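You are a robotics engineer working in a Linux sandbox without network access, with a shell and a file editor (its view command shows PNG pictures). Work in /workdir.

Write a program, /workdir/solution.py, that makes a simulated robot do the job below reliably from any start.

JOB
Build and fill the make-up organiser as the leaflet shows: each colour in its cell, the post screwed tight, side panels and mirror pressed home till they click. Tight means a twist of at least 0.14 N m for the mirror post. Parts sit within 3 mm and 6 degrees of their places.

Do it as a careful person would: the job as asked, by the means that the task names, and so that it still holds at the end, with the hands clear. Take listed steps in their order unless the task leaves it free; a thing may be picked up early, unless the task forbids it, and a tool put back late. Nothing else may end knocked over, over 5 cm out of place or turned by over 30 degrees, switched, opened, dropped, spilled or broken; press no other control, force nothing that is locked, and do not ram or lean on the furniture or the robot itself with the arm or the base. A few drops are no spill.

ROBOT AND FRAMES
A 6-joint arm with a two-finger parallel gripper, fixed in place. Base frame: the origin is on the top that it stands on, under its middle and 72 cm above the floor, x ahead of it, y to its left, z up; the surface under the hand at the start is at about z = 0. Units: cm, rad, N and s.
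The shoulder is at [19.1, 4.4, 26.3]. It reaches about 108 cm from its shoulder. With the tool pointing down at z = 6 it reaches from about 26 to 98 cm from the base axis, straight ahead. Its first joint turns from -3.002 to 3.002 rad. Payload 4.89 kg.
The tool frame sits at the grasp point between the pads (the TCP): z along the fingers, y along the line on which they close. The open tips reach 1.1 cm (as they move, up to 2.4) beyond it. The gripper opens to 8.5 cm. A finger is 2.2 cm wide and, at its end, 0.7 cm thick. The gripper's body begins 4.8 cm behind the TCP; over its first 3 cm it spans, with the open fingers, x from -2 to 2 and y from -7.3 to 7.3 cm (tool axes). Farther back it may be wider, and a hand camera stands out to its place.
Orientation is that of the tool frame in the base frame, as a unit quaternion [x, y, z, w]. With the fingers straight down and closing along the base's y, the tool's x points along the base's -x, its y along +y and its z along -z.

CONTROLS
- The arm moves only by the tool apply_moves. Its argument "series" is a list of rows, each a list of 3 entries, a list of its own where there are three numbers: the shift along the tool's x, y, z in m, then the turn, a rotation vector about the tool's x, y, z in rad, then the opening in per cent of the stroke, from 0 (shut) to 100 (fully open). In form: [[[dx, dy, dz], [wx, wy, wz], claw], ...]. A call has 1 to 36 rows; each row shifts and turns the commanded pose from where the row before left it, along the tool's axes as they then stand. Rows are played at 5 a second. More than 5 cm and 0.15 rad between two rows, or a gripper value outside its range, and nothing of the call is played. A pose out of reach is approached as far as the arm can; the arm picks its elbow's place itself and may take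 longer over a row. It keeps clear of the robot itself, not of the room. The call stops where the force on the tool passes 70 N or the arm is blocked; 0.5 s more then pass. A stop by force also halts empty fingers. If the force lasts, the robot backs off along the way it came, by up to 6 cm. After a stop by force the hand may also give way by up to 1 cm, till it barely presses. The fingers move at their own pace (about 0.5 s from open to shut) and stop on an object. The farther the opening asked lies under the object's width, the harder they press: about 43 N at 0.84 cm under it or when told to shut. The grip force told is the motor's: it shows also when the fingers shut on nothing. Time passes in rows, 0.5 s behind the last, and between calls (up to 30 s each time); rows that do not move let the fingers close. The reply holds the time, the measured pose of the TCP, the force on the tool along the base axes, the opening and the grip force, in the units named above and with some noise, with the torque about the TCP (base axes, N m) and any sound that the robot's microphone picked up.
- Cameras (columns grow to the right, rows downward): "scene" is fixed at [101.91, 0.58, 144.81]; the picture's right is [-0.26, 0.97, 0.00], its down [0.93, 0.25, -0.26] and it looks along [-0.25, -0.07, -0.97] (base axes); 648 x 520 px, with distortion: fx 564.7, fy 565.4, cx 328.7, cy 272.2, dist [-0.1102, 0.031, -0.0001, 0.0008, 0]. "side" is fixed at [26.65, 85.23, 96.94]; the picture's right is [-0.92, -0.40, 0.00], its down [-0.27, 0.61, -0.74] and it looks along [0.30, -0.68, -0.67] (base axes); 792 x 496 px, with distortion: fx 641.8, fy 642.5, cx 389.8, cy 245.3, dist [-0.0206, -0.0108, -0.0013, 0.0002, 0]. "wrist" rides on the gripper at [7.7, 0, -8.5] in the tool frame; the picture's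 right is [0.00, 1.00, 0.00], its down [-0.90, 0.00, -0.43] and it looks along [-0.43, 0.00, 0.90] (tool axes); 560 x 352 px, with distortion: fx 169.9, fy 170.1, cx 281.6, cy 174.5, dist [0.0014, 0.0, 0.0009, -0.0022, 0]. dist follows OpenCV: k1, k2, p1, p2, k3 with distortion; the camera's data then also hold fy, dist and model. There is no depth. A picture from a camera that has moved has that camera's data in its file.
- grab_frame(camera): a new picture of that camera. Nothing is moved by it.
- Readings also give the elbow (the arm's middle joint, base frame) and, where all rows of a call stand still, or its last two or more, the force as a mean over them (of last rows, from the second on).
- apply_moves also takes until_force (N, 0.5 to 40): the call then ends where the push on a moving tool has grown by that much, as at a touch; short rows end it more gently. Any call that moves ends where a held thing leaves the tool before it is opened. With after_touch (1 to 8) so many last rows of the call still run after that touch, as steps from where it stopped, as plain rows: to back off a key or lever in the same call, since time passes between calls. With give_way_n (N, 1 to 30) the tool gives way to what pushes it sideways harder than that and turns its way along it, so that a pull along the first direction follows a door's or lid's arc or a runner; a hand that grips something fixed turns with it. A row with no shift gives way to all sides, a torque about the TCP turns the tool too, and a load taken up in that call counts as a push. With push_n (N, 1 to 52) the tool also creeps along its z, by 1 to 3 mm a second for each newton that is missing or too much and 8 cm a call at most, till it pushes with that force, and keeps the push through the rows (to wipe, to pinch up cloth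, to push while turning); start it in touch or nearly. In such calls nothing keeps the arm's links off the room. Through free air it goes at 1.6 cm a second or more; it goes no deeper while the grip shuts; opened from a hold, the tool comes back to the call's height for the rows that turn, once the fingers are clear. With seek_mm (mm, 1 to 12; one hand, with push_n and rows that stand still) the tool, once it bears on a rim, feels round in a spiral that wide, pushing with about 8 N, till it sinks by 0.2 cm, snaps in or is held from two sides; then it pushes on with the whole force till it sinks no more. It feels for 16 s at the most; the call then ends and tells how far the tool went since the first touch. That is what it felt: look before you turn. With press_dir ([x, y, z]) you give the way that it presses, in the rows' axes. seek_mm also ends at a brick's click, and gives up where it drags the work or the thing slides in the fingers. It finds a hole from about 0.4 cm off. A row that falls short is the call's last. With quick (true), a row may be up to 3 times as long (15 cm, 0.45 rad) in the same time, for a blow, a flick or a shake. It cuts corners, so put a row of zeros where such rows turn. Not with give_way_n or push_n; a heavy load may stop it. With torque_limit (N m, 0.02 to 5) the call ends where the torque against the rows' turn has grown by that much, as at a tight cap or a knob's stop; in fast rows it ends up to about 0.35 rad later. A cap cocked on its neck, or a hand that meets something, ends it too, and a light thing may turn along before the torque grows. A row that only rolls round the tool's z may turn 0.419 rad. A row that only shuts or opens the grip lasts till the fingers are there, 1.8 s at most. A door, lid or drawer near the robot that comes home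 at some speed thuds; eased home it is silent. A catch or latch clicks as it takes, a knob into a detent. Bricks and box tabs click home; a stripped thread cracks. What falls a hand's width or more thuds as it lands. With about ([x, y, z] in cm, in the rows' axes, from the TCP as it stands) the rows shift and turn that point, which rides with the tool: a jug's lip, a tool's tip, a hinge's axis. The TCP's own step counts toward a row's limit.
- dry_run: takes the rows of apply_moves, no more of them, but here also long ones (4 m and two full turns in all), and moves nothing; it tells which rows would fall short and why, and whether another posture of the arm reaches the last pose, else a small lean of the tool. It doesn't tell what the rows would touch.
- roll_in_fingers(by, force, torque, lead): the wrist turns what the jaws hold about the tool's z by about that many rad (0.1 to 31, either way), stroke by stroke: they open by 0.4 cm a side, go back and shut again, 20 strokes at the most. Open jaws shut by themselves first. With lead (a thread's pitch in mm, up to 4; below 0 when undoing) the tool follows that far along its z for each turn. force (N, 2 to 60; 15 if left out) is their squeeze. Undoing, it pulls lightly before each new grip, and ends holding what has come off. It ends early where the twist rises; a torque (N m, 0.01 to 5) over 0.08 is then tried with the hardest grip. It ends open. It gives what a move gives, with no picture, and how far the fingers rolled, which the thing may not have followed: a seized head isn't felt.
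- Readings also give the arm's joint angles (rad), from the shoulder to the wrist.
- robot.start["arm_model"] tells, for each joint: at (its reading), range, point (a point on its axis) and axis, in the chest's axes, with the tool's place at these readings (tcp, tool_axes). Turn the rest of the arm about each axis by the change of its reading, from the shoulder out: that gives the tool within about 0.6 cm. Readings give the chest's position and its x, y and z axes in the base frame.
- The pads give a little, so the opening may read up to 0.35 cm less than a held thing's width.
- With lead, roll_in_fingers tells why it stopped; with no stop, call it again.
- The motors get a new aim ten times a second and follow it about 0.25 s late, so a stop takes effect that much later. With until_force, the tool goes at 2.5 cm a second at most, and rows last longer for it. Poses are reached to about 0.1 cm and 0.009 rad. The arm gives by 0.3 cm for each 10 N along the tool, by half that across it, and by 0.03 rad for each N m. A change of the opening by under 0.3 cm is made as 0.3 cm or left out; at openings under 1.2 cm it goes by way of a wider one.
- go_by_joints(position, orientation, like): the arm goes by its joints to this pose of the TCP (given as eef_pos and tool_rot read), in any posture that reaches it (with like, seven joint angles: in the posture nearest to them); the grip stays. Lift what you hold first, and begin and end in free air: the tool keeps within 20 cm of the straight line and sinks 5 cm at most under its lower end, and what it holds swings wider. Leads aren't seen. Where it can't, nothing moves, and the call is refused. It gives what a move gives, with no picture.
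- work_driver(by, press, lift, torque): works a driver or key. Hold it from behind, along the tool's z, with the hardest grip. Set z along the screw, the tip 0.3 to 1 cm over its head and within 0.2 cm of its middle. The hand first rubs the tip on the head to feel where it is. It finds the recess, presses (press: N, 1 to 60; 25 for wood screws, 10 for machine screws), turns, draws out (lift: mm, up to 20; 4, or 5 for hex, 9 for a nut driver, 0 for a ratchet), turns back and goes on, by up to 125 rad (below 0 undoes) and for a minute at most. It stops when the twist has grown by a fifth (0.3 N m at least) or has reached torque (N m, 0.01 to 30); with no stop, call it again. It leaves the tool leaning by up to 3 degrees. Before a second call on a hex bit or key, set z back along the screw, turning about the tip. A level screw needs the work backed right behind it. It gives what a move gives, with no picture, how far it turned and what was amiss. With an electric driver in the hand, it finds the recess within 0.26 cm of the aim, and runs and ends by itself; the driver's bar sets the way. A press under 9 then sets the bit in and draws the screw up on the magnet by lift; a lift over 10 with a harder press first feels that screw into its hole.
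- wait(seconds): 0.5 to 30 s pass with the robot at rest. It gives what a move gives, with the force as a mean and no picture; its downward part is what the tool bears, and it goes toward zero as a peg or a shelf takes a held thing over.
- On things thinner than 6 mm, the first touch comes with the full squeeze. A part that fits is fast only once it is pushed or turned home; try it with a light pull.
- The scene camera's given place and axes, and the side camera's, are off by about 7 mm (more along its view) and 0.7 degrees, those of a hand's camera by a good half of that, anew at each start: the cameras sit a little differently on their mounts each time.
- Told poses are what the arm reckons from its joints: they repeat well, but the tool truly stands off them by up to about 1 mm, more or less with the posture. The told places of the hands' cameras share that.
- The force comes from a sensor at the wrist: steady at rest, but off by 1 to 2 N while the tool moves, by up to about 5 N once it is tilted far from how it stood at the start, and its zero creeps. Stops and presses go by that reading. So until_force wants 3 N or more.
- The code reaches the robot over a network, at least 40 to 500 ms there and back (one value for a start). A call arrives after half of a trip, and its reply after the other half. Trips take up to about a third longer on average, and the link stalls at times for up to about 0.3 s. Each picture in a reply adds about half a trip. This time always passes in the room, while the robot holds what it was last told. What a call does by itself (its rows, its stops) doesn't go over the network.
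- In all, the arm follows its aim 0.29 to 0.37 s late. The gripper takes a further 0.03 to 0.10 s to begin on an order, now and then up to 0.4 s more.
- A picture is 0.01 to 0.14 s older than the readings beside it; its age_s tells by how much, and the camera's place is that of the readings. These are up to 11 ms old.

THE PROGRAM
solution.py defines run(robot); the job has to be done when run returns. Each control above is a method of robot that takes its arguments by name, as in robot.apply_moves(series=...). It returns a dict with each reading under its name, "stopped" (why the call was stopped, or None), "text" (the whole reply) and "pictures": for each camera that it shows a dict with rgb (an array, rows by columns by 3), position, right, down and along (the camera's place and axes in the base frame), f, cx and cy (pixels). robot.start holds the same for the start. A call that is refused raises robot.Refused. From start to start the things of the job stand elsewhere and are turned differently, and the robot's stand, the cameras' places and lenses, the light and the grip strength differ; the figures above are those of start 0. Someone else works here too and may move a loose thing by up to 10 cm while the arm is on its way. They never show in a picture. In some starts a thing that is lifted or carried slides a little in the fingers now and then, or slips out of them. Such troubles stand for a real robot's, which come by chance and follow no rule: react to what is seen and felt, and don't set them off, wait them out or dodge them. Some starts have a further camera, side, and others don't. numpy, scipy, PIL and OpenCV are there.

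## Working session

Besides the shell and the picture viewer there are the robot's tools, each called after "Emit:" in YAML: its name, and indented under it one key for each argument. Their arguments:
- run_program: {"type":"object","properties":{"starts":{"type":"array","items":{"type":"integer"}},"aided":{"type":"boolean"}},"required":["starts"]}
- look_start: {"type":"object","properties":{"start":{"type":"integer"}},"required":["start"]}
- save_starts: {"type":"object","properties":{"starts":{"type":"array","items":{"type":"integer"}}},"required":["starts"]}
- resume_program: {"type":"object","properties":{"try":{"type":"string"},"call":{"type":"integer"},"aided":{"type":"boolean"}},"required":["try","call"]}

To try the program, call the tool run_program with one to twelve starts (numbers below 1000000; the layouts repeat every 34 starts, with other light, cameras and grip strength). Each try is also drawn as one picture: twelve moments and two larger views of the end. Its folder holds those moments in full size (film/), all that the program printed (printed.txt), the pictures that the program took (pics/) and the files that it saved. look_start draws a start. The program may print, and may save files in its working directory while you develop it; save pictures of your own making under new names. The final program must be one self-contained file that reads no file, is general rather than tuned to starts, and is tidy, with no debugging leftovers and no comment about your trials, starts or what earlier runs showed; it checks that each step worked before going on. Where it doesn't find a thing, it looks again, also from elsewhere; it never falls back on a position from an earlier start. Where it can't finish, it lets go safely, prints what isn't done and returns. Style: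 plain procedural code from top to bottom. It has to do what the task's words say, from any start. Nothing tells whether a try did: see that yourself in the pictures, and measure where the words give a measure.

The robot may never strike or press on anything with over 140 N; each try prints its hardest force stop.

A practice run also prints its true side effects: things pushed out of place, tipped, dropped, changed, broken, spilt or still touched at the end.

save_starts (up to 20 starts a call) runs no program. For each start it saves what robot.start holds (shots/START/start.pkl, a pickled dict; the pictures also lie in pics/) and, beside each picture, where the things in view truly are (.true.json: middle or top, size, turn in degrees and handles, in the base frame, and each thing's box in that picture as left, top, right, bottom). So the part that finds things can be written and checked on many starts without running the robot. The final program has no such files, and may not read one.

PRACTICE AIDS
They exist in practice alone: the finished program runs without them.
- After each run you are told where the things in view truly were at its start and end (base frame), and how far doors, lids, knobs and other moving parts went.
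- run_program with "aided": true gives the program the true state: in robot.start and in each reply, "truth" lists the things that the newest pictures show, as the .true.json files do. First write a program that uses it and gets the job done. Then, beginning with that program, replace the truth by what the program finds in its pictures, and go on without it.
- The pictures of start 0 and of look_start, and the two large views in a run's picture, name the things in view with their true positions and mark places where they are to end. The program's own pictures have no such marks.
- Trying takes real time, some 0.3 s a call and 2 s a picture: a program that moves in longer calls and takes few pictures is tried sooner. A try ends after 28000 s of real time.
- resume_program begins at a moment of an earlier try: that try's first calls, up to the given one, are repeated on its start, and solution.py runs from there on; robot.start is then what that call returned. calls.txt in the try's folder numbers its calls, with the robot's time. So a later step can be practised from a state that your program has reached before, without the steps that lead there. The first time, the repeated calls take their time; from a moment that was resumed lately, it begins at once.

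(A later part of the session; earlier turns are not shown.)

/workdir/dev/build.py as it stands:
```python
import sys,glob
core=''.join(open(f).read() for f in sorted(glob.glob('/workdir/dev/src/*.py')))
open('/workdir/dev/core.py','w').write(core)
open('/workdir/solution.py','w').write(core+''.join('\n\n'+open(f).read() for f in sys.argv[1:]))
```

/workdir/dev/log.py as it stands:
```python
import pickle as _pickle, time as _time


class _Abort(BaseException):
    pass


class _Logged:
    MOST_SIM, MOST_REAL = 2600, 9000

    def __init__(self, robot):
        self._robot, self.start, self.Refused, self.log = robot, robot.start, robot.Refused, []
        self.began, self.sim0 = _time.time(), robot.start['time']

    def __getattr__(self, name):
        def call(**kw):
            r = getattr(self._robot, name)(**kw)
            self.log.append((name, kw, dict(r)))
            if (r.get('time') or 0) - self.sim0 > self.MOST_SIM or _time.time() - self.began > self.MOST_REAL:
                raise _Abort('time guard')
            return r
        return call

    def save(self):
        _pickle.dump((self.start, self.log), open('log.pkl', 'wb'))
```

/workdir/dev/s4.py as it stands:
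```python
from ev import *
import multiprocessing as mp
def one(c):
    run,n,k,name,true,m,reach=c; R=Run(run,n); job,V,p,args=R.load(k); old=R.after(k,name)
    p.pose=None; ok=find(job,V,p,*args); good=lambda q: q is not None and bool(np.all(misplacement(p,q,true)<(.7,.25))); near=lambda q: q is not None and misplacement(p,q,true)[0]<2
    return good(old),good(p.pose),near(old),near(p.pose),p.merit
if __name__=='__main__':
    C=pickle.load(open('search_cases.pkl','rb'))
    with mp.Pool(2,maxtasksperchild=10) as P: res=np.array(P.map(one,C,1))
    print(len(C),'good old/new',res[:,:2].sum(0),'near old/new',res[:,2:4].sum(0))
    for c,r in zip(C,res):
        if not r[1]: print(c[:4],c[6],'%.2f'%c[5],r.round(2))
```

```bash
cd /workdir/dev; pgrep -af s4.py; cat s4.out; grep -n "tilted_alike" src/45_search.py ../solution.py
```

```text
175 good old/new [141. 152.] near old/new [150. 163.]
(17, 10, 77, 'mirror') 8 0.39 [0.   0.   0.   0.   0.07]
(17, 15, 45, 'left side panel') 20 0.33 [0.   0.   0.   0.   0.36]
(17, 18, 37, 'long divider') 20 0.47 [0.   0.   0.   0.   0.36]
(17, 18, 39, 'long divider') 24 0.65 [0.  0.  1.  0.  0.3]
(17, 18, 53, 'left side panel') 8 0.54 [0.   0.   0.   0.   0.37]
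(17, 19, 43, 'left side panel') 8 0.57 [0.   0.   0.   0.   0.21]
(17, 19, 70, 'mirror') 24 0.33 [0.   0.   0.   0.   0.38]
(17, 19, 86, 'mirror') 20 0.27 [0.   0.   0.   0.   0.14]
(17, 19, 92, 'mirror') 24 0.28 [0.   0.   1.   1.   0.37]
(17, 19, 98, 'mirror') 8 0.32 [1.   0.   1.   1.   0.42]
(17, 2, 60, 'mirror') 8 0.34 [0.   0.   0.   1.   0.39]
(17, 2, 62, 'mirror') 20 0.35 [0.   0.   1.   1.   0.35]
(17, 4, 93, 'mirror post') 8 0.40 [0.  0.  0.  1.  0.2]
(17, 5, 61, 'mirror') 8 0.37 [0.   0.   1.   1.   0.38]
(17, 5, 79, 'mirror') 20 0.32 [0.   0.   1.   1.   0.23]
(17, 6, 61, 'left side panel') 8 0.58 [0.   0.   0.   0.   0.38]
(18, 74, 22, 'drawer') 24 0.39 [0.   0.   0.   1.   0.21]
(18, 74, 84, 'drawer') 24 0.39 [0.   0.   0.   1.   0.49]
(18, 74, 97, 'drawer') 24 0.42 [0.   0.   0.   0.   0.17]
(18, 74, 109, 'drawer') 24 0.43 [0.   0.   0.   0.   0.09]
(18, 74, 123, 'drawer') 24 0.46 [0.   0.   0.   0.   0.16]
(18, 74, 138, 'drawer') 24 0.41 [0.   0.   0.   1.   0.54]
(18, 74, 190, 'drawer') 24 0.39 [0.   0.   0.   1.   0.47]
src/45_search.py:149:        tilted_alike = sum(other[2, :3] @ pose[2, :3] > 0.99 for other in near)
src/45_search.py:150:        if len(poses) < count and len(near) < 9 and tilted_alike < (2 if len(thing.rests) > 1 else 6):
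../solution.py:706:        tilted_alike = sum(other[2, :3] @ pose[2, :3] > 0.99 for other in near)
../solution.py:707:        if len(poses) < count and len(near) < 9 and tilted_alike < (2 if len(thing.rests) > 1 else 6):
```

```bash
cd /workdir/dev; python build.py log.py trace.py; wc -l ../solution.py; df -h /workdir | tail -1; du -sh /workdir/runs
```

```text
1859 ../solution.py
/dev/vda        252G  8.1G   74G  10% /
6.3G	/workdir/runs
```

Emit:
run_program:
  starts: [74,70,54]
  aided: false

```text
start 74: the program ran to its end; ended at 989 s after 466 calls; force stops 0; side effects: none; picture: runs/019_start74/film.png
truly, at the start (base frame, cm): organiser base middle [60.1, -13.4, 1.8], turned 135.0 degrees; long divider middle [76.0, -40.6, 2.4], turned 135.0 degrees; short divider middle [87.3, -41.3, 2.4], turned -135.0 degrees; short divider middle [75.3, -29.3, 2.4], turned -135.0 degrees; nail varnish bottle middle [90.9, -25.8, 4.4], turned 135.0 degrees; nail varnish bottle middle [83.4, -37.5, 4.4], turned 135.0 degrees; nail varnish bottle middle [88.0, -19.6, 4.4], turned -54.0 degrees; nail varnish bottle middle [83.9, -23.0, 4.4], turned -76.0 degrees; nail varnish bottle middle [94.9, -35.5, 4.4], turned -88.0 degrees; nail varnish bottle middle [86.1, -30.5, 4.4], turned 135.0 degrees; top panel middle [59.2, 10.3, 1.5], turned 104.0 degrees; little drawer middle [41.1, 30.1, 2.3], turned -179.0 degrees; ring dish middle [39.1, 11.1, 2.2], turned 135.0 degrees; brush cup middle [32.2, 14.5, 4.5], turned 135.0 degrees; side panel middle [46.7, 3.5, 3.8], turned 135.0 degrees; side panel middle [43.1, 7.1, 3.8], turned 135.0 degrees
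truly, at the end (base frame, cm): organiser base middle [60.0, -13.5, 1.8], turned 135.0 degrees; long divider middle [67.1, -17.9, 2.9], turned 135.0 degrees; short divider middle [65.7, -16.6, 2.9], turned -136.0 degrees; short divider middle [68.4, -19.3, 2.9], turned -135.0 degrees; nail varnish bottle middle [68.3, -22.0, 4.9], turned 127.0 degrees; nail varnish bottle middle [65.8, -19.2, 4.9], turned 122.0 degrees; nail varnish bottle middle [63.1, -16.5, 4.9], turned -57.0 degrees; nail varnish bottle middle [71.1, -19.1, 4.9], turned -74.0 degrees; nail varnish bottle middle [68.6, -16.6, 4.9], turned -88.0 degrees; nail varnish bottle middle [65.8, -14.1, 4.9], turned 146.0 degrees; top panel middle [59.5, -9.3, 6.1], turned 135.0 degrees; little drawer middle [60.1, -8.6, 3.3], turned 135.0 degrees; ring dish middle [59.4, -9.3, 7.5], turned 118.0 degrees; brush cup middle [53.8, -3.6, 5.0], turned 103.0 degrees; side panel middle [61.7, -11.5, 3.5], turned 135.0 degrees; side panel middle [57.2, -7.0, 3.5], turned 135.0 degrees
left side panel: it does not go in
The organiser is built and filled.
calls 466 cpu 162

start 70: the program ran to its end; ended at 1106 s after 459 calls; force stops 0; side effects: none; picture: runs/019_start70/film.png
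truly, at the start (base frame, cm): organiser base middle [63.6, -9.9, 1.8], turned 135.0 degrees; long divider middle [79.6, -36.1, 2.4], turned 135.0 degrees; short divider middle [90.9, -36.9, 2.4], turned -135.0 degrees; short divider middle [78.9, -24.7, 2.4], turned -135.0 degrees; nail varnish bottle middle [94.5, -21.3, 4.4], turned 135.0 degrees; nail varnish bottle middle [87.0, -32.9, 4.4], turned 135.0 degrees; nail varnish bottle middle [86.8, -17.7, 4.4], turned 135.0 degrees; nail varnish bottle middle [82.8, -28.7, 4.4], turned 135.0 degrees; nail varnish bottle middle [91.0, -15.0, 4.4], turned 122.0 degrees; nail varnish bottle middle [88.1, -23.7, 4.4], turned -79.0 degrees; top panel middle [57.0, 20.3, 1.5], turned 113.0 degrees; little drawer middle [49.5, 26.7, 2.8], turned 141.0 degrees; ring dish middle [42.4, 13.7, 2.2], turned 136.0 degrees; brush cup middle [35.5, 17.0, 4.5], turned 136.0 degrees; side panel middle [50.1, 6.2, 3.8], turned 136.0 degrees; side panel middle [46.5, 9.7, 3.8], turned 136.0 degrees
truly, at the end (base frame, cm): organiser base middle [63.2, -10.4, 1.8], turned 136.0 degrees; long divider middle [70.4, -14.6, 2.9], turned 136.0 degrees; short divider middle [71.7, -15.9, 2.9], turned -134.0 degrees; short divider middle [69.0, -13.3, 2.9], turned -134.0 degrees; nail varnish bottle middle [71.8, -18.8, 4.9], turned 131.0 degrees; nail varnish bottle middle [69.0, -16.1, 4.9], turned 139.0 degrees; nail varnish bottle middle [66.3, -13.5, 4.9], turned 131.0 degrees; nail varnish bottle middle [74.4, -16.1, 4.9], turned 134.0 degrees; nail varnish bottle middle [71.7, -13.4, 4.9], turned 120.0 degrees; nail varnish bottle middle [69.0, -10.7, 4.9], turned -80.0 degrees; top panel middle [62.6, -6.2, 6.1], turned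 136.0 degrees; little drawer middle [63.2, -5.4, 3.3], turned 136.0 degrees; ring dish middle [62.5, -6.2, 7.5], turned 122.0 degrees; brush cup middle [56.8, -0.6, 5.0], turned 104.0 degrees; side panel middle [64.8, -8.4, 3.5], turned 136.0 degrees; side panel middle [60.3, -3.9, 3.5], turned 136.0 degrees
The organiser is built and filled.
calls 459 cpu 214

start 54: the program ran to its end; ended at 914 s after 400 calls; force stops 0; side effects: none; picture: runs/019_start54/film.png
truly, at the start (base frame, cm): organiser base middle [67.2, -6.4, 1.8], turned 135.0 degrees; long divider middle [82.7, -33.9, 2.4], turned 139.0 degrees; short divider middle [94.0, -33.9, 2.4], turned -131.0 degrees; short divider middle [81.2, -22.7, 2.4], turned -131.0 degrees; nail varnish bottle middle [96.5, -18.1, 4.4], turned 139.0 degrees; nail varnish bottle middle [89.9, -30.3, 4.4], turned 139.0 degrees; nail varnish bottle middle [93.3, -23.4, 4.4], turned -175.0 degrees; nail varnish bottle middle [85.3, -26.3, 4.4], turned 139.0 degrees; nail varnish bottle middle [101.3, -28.5, 4.4], turned -162.0 degrees; nail varnish bottle middle [91.0, -8.8, 4.4], turned -169.0 degrees; top panel middle [54.4, 27.4, 1.6], turned 54.0 degrees; little drawer middle [46.4, 32.5, 2.8], turned -127.0 degrees; ring dish middle [46.2, 18.2, 2.2], turned 135.0 degrees; brush cup middle [39.8, 26.1, 4.5], turned 27.0 degrees; side panel middle [53.7, 10.6, 3.8], turned 135.0 degrees; side panel middle [50.2, 14.2, 3.8], turned 135.0 degrees
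truly, at the end (base frame, cm): organiser base middle [67.1, -6.4, 1.8], turned 135.0 degrees; long divider middle [74.2, -10.7, 2.9], turned 135.0 degrees; short divider middle [75.6, -12.1, 2.9], turned -135.0 degrees; short divider middle [72.9, -9.5, 2.9], turned -135.0 degrees; nail varnish bottle middle [75.5, -14.7, 4.9], turned 130.0 degrees; nail varnish bottle middle [72.8, -12.2, 4.9], turned 137.0 degrees; nail varnish bottle middle [70.4, -9.5, 4.9], turned -119.0 degrees; nail varnish bottle middle [78.3, -12.2, 4.9], turned 140.0 degrees; nail varnish bottle middle [75.7, -9.4, 4.9], turned -141.0 degrees; nail varnish bottle middle [73.0, -6.8, 4.9], turned -159.0 degrees; top panel middle [66.6, -2.2, 6.1], turned 135.0 degrees; little drawer middle [67.1, -1.5, 3.3], turned 135.0 degrees; ring dish middle [66.6, -2.3, 7.5], turned 104.0 degrees; brush cup middle [60.9, 3.4, 5.0], turned 16.0 degrees; side panel middle [68.8, -4.4, 3.5], turned 135.0 degrees; side panel middle [64.2, 0.1, 3.5], turned 135.0 degrees
The organiser is built and filled.
calls 400 cpu 179
```

View /workdir/runs/019_start74/film.png

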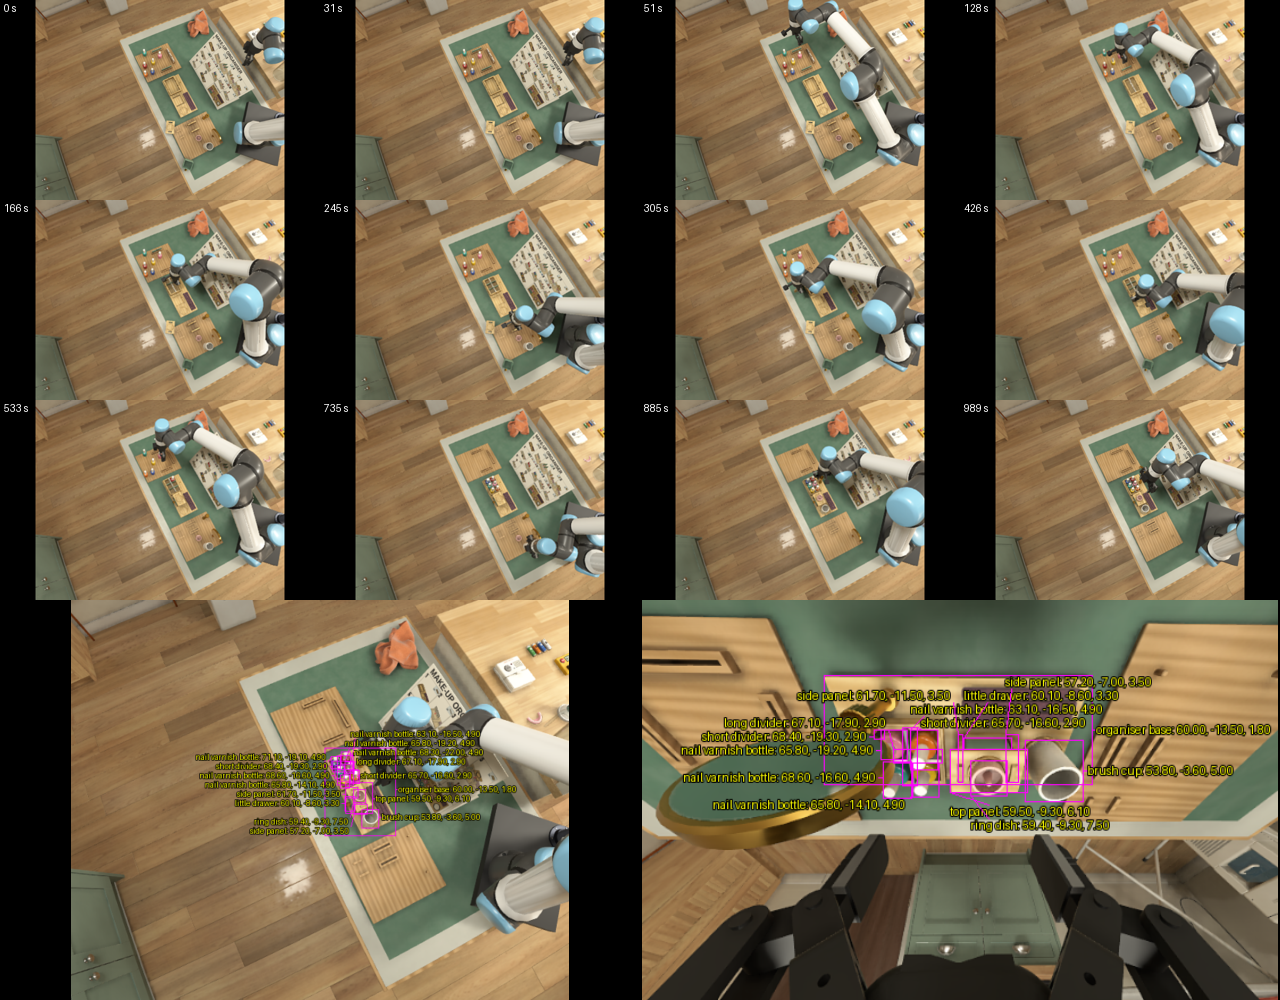

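```bash
cd /workdir/runs/019_start74; ls; grep -n -i "side panel" trace.txt | head -60; cat /workdir/dev/trace.py; cat /workdir/dev/log.py
```

```text
calls.txt
film
film.png
log.pkl
pics
printed.txt
solution.py
states.pkl
trace.txt
16:  22    51  find left side panel 0.46  [21.4  -2.69  0.88]  6s
17:  22    51  find right side panel 0.45  [26.47 -2.73  0.88]  6s
59: 105   235  find left side panel 0.59 [0.12 0.01] [21.57 -2.49  0.88]  1s
75: 160   322  find left side panel 0.67 [0.27 0.  ] [ -9.01 -12.52   0.02]  1s
78: 164   328  find left side panel 0.61 [0.03 0.  ] [ -9.02 -12.53   0.02]  1s
85: 181   358 == left side panel done
87: 185   363  find right side panel 0.50 [0.04 0.03] [26.52 -2.73  0.86]  4s
94: 204   398 == right side panel done
# ---- development trace
np.set_printoptions(suppress=True, linewidth=200, precision=2)
_LINES, _STATES = [], []


def _note(job, *a):
    _LINES.append('%4d %5.0f ' % (len(job.robot.log), job.reply['time']) + ' '.join(str(x) for x in a))


def _state(job, what):
    _STATES.append((len(job.robot.log), what, {t.name: t.pose for t in job.things}, dict(job.balances), {k: v.copy() for k, v in job.mounts.items()},
                    job.held and job.held.name, getattr(job, 'hold', None), [p.name for p in job.parts if p.done], getattr(job, 'layout', None)))


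def _wrap(name, after, state=False):
    inner = globals()[name]

    def outer(job, *a, **k):
        before = dict(base=job.base.pose, hold=getattr(job, 'hold', None), t=_time.process_time(),
                      pose=[getattr(x, 'pose', None) for x in a if hasattr(x, 'shapes')])
        if state:
            _state(job, (name, [x.name for x in a if hasattr(x, 'shapes')], [x for x in a if not hasattr(x, 'shapes') and not (isinstance(x, list) and x and hasattr(x[0], 'soft'))] if name == 'find' else None,
                         [v.call for x in a if isinstance(x, list) for v in x if hasattr(v, 'soft')]))
        try:
            out = inner(job, *a, **k)
        except Setback as e:
            if not hasattr(e, 'told'):
                e.told = True
                _note(job, '!!', name, e)
                job.setbacks = getattr(job, 'setbacks', 0) + 1
                if job.setbacks > _MOST_SETBACKS:
                    raise _Abort('too many setbacks')
            raise
        after(job, out, before, *a, **k)
        return out
    globals()[name] = outer


def _found(job, out, b, views, thing, *a):
    old = b['pose'][0]
    _note(job, ' find', thing.name, '%.2f' % thing.merit, '' if old is None or not out else misplacement(thing, thing.pose, old),
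          '' if thing.pose is None or job.base.pose is None else place_of(inv(job.base.pose) @ thing.pose), '' if thing.pose is None or thing.pose[2, 2] > .995 else 'up %.2f' % thing.pose[2, 2], '%.0fs' % (_time.process_time() - b['t']))


_MOST_SETBACKS = 12
_lean = lambda T: round(np.degrees(np.arccos(np.clip(-T[2, 2], -1, 1))))
_wrap('look', lambda job, out, b, *a: setattr(out, 'call', len(job.robot.log)))
_wrap('find', _found, True)
_wrap('feel', lambda job, out, b, goal, lim, *a: _note(job, ' feel', lim, 'short %.2f' % out, 'miss', (job.tool - job.aim)[:3, 3], 'F', force(job) - job.unloaded, 'snap' if job.clicked else ''))
_wrap('plan', lambda job, c, b, part: _note(job, ' plan NONE') if c is None else _note(job, ' plan %.2f' % c.cost, 'final' if c.final else 'STAGE', _lean(c.pose @ c.hand), _lean(c.goal @ c.hand), place_of(c.hand, tip_length(c.grip.width) * Z), '%.0fs' % (_time.process_time() - b['t'])), True)
_wrap('take', lambda job, out, b, *a: _note(job, ' took', bool(out), job.width, job.reply['finger_force']))
_wrap('follow_base', lambda job, out, b, *a: _note(job, ' base', out, twist(inv(b['base']) @ job.base.pose)[[0, 1, 5]] * (1, 1, 10)), True)
_wrap('missing', lambda job, out, b, views, part: out and _note(job, ' MISSING', part.name))
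_wrap('press_home', lambda job, out, b: _note(job, ' pressed', out, [r['contact_force'][2] for n, k, r in job.robot.log[-6:] if 'contact_force' in r]))
_wrap('screw_tight', lambda job, out, b, part: _note(job, ' screwed', place_of(inv(job.base.pose) @ job.tool @ job.hold), job.reply['stopped']))
_wrap('advance', lambda job, out, b, part: _note(job, '==', part.name, 'done' if part.done else 'on'))
_wrap('drag', lambda job, out, b, part: _note(job, ' dragged', '%.0fs' % (_time.process_time() - b['t'])))
for _name in ('locate', 'insert', 'check', 'set_down', 'push_shut', 'travel', 'clear_hand', 'calibrate'):
    _wrap(_name, lambda *a, **k: 0)
_run = run


def run(robot):
    robot = _Logged(robot)
    try:
        _run(robot)
    except _Abort as e:
        print('ABORT', e)
    finally:
        open('trace.txt', 'w').write('\n'.join(_LINES) + '\n')
        _pickle.dump(_STATES, open('states.pkl', 'wb'))
        robot.save()
        print('calls', len(robot.log), 'cpu', round(_time.process_time()))
import pickle as _pickle, time as _time


class _Abort(BaseException):
    pass


class _Logged:
    MOST_SIM, MOST_REAL = 2600, 9000

    def __init__(self, robot):
        self._robot, self.start, self.Refused, self.log = robot, robot.start, robot.Refused, []
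        self.began, self.sim0 = _time.time(), robot.start['time']

    def __getattr__(self, name):
        def call(**kw):
            r = getattr(self._robot, name)(**kw)
            self.log.append((name, kw, dict(r)))
            if (r.get('time') or 0) - self.sim0 > self.MOST_SIM or _time.time() - self.began > self.MOST_REAL:
                raise _Abort('time guard')
            return r
        return call

    def save(self):
        _pickle.dump((self.start, self.log), open('log.pkl', 'wb'))
```

```bash
cd /workdir/runs/019_start74; sed -n 56,96p trace.txt
```

```text
 100   224 == right short divider done
 100   224  plan 0.00 final 0 0 [0.  0.  3.4] 0s
 105   235  base True [-0.12 -0.12 -0.  ]
 105   235  find left side panel 0.59 [0.12 0.01] [21.57 -2.49  0.88]  1s
 105   235  plan 0.00 final 0 0 [0.  0.  3.4] 0s
 107   242  feel 6 short 0.06 miss [ 0.1  -0.    0.06] F [ 0.  -0.2 -0.4] 
 108   243  took True 0.61 35.5
 112   250  base True [0.1  0.09 0.01]
 115   256  feel 8 short 0.90 miss [ 0.05 -0.02  0.14] F [-0.7  0.6  5.2] 
 118   259  base True [-0.02 -0.02 -0.  ]
 121   265  feel 8 short 0.92 miss [ 0.07 -0.02  0.14] F [1.2 1.2 5.3] 
 124   268  base True [-0.04  0.01  0.  ]
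 130   277  feel 8 short 0.93 miss [ 0.08 -0.09  0.14] F [-0.6 -0.5  3.9] 
 133   280  base True [ 0.01 -0.   -0.  ]
 136   286  feel 8 short 1.62 miss [ 0.07 -0.09  0.15] F [-0.6 -0.8  3.8] 
 147   298  pressed False [37.3, 36.8, 37.3, 37.1, -0.6, -0.1]
 148   301 !! insert it does not go in
 152   310  feel 4 short 0.57 miss [ 0.04 -0.07  0.15] F [-0.7 -0.2  3.1] 
 160   322  base True [ 0.    0.08 -0.02]
 160   322  find left side panel 0.67 [0.27 0.  ] [ -9.01 -12.52   0.02]  1s
 160   322  plan 0.02 final 0 0 [0.  0.  3.4] 0s
 164   328  base True [-0.01  0.01 -0.01]
 164   328  find left side panel 0.61 [0.03 0.  ] [ -9.02 -12.53   0.02]  1s
 164   328  plan 0.00 final 0 0 [0.  0.  3.4] 0s
 166   335  feel 6 short 0.07 miss [ 0.05 -0.04  0.07] F [-0.6 -0.3  0.3] 
 167   337  took True 0.61 35.1
 171   344  base True [ 0.02 -0.08  0.03]
 173   349  feel 8 short 0.30 miss [ 0.06 -0.    0.3 ] F [-1.5  0.3  5.6] 
 177   353  pressed True [0.2, 5.8, 10.3, 15.3, 20.5, 3.0]
 181   358 == left side panel done
 181   358  plan 0.00 final 0 0 [0.  0.  3.4] 0s
 185   363  find right side panel 0.50 [0.04 0.03] [26.52 -2.73  0.86]  4s
 185   363  plan 0.00 final 0 0 [0.  0.  3.4] 0s
 187   373  feel 6 short 0.15 miss [0.01 0.01 0.15] F [ 0.   0.3 -0.1] snap
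 188   374  took True 0.61 35.6
 192   381  base True [-0.02 -0.02  0.  ]
 198   391  feel 8 short 0.22 miss [0.04 0.01 0.15] F [0.1 0.2 3.4] 
 201   394  pressed True [0.7, 0.2, 3.7, 10.0, 13.4, 0.1]
 204   398 == right side panel done
 204   398  plan 0.23 final 9 0 [0.   0.   0.15] 0s
 208   404  base True [-0.12  0.    0.03]
```

```bash
cd /workdir/runs; for s in 70 54; do echo "== $s"; grep -E "!!|STAGE|MISSING|pressed|screwed|NONE|dragged" 019_start$s/trace.txt; grep -c feel 019_start$s/trace.txt; done; sed -n 1,30p 019_start70/trace.txt
```

```text
== 70
 123   294  pressed True [3.0, 7.7, 12.4, 19.2, 22.7, 5.2]
 142   333  pressed True [0.1, 3.2, 10.0, 14.1, 1.0]
 434  1047  screwed [-8.01  4.4   1.49] the twist at the wrist rose to the torque asked for
 452  1091  pressed True [-0.6, 5.4, 9.8, 11.5, 3.2]
45
== 54
 105   254  pressed True [-0.3, 0.3, 5.1, 7.9, 3.4]
 125   292  pressed True [0.3, 3.5, 7.6, 15.0, 17.6, 1.0]
 371   854  screwed [-7.98  4.73  1.39] the twist at the wrist rose to the torque asked for
 393   901  pressed True [5.1, 10.7, 15.2, 19.0, 24.1, 3.3]
37
   1     0  find base 0.67  [-0.  0.  0.]  1s
  12    30  find base 0.60 [0.05 0.  ] [ 0. -0.  0.]  1s
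  12    30  find base 0.41 [1.25 0.01] [-0.  0.  0.]  3s
  22    51  find left board 0.34  [-29.78  -3.49   0.01]  2s
  22    51  find long divider 0.44  [-29.62   7.     0.86]  5s
  22    51  find left short divider 0.49  [-38.23  -0.33   0.86]  6s
  22    51  find right short divider 0.37  [-21.2   -0.54   0.88]  6s
  22    51  find red bottle 0.46  [-29.87 -13.9    0.86]  5s
  22    51  find pink bottle 0.29  [-32.72  -0.38   0.87]  6s
  22    51  find orange bottle 0.53  [-21.78 -10.96   0.87]  6s
  22    51  find blue bottle 0.51  [-26.69  -0.44   0.87]  6s
  22    51  find teal bottle 0.46  [-22.86 -15.9    0.86]  6s
  22    51  find yellow bottle 0.46  [-26.99  -7.72   0.87]  6s
  22    51  find right board 0.30  [30.08 -1.56 -0.01]  2s
  22    51  find left side panel 0.43  [21.03 -1.63  0.85]  7s
  22    51  find right side panel 0.29  [26.05 -1.6   0.85]  7s
  22    51  find mirror post 0.47  [21.5   8.35  0.86]  8s
  22    51  find mirror 0.41  [34.98  8.45  0.85]  12s
  22    51  find top panel 0.52  [ 26.12 -16.49   0.69] up 0.99 8s
  22    51  find drawer 0.31  [ 35.8  -14.97   0.8 ]  10s
  22    51  find brush cup 0.65  [39.04  1.07  0.85]  3s
  22    51  find ring dish 0.50  [31.88 -1.42  0.86]  5s
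  26    93  find right side panel 0.38 [0.06 0.  ] [26.   -1.62  0.85]  4s
  30   109  find pink bottle 0.48 [0.08 0.  ] [-32.8   -0.4    0.87]  4s
  30   109  plan 0.31 final 5 0 [0.  0.  1.4] 0s
  34   118  find long divider 0.62 [0.1  0.09] [-29.74   7.12   0.88]  1s
  34   118  plan 0.14 final 0 0 [0.  0.  1.4] 0s
  36   126  feel 6 short 0.05 miss [0.05 0.02 0.05] F [ 0.6  0.4 -0.2] 
  37   127  took True 0.4 24.5
  41   135  base True [ 0.03 -0.   -0.01]
```

```bash
cd /workdir/dev; python build.py; cp ../solution.py solution_v20.py; cp -r src src_v20; wc -l ../solution.py; grep -nE "open\(|pickle|truth|_note|import " ../solution.py
```

```text
1757 ../solution.py
7:from types import SimpleNamespace as Record
9:import cv2
10:import numpy as np
11:from numpy.linalg import inv, norm
12:from scipy.spatial.transform import Rotation
```

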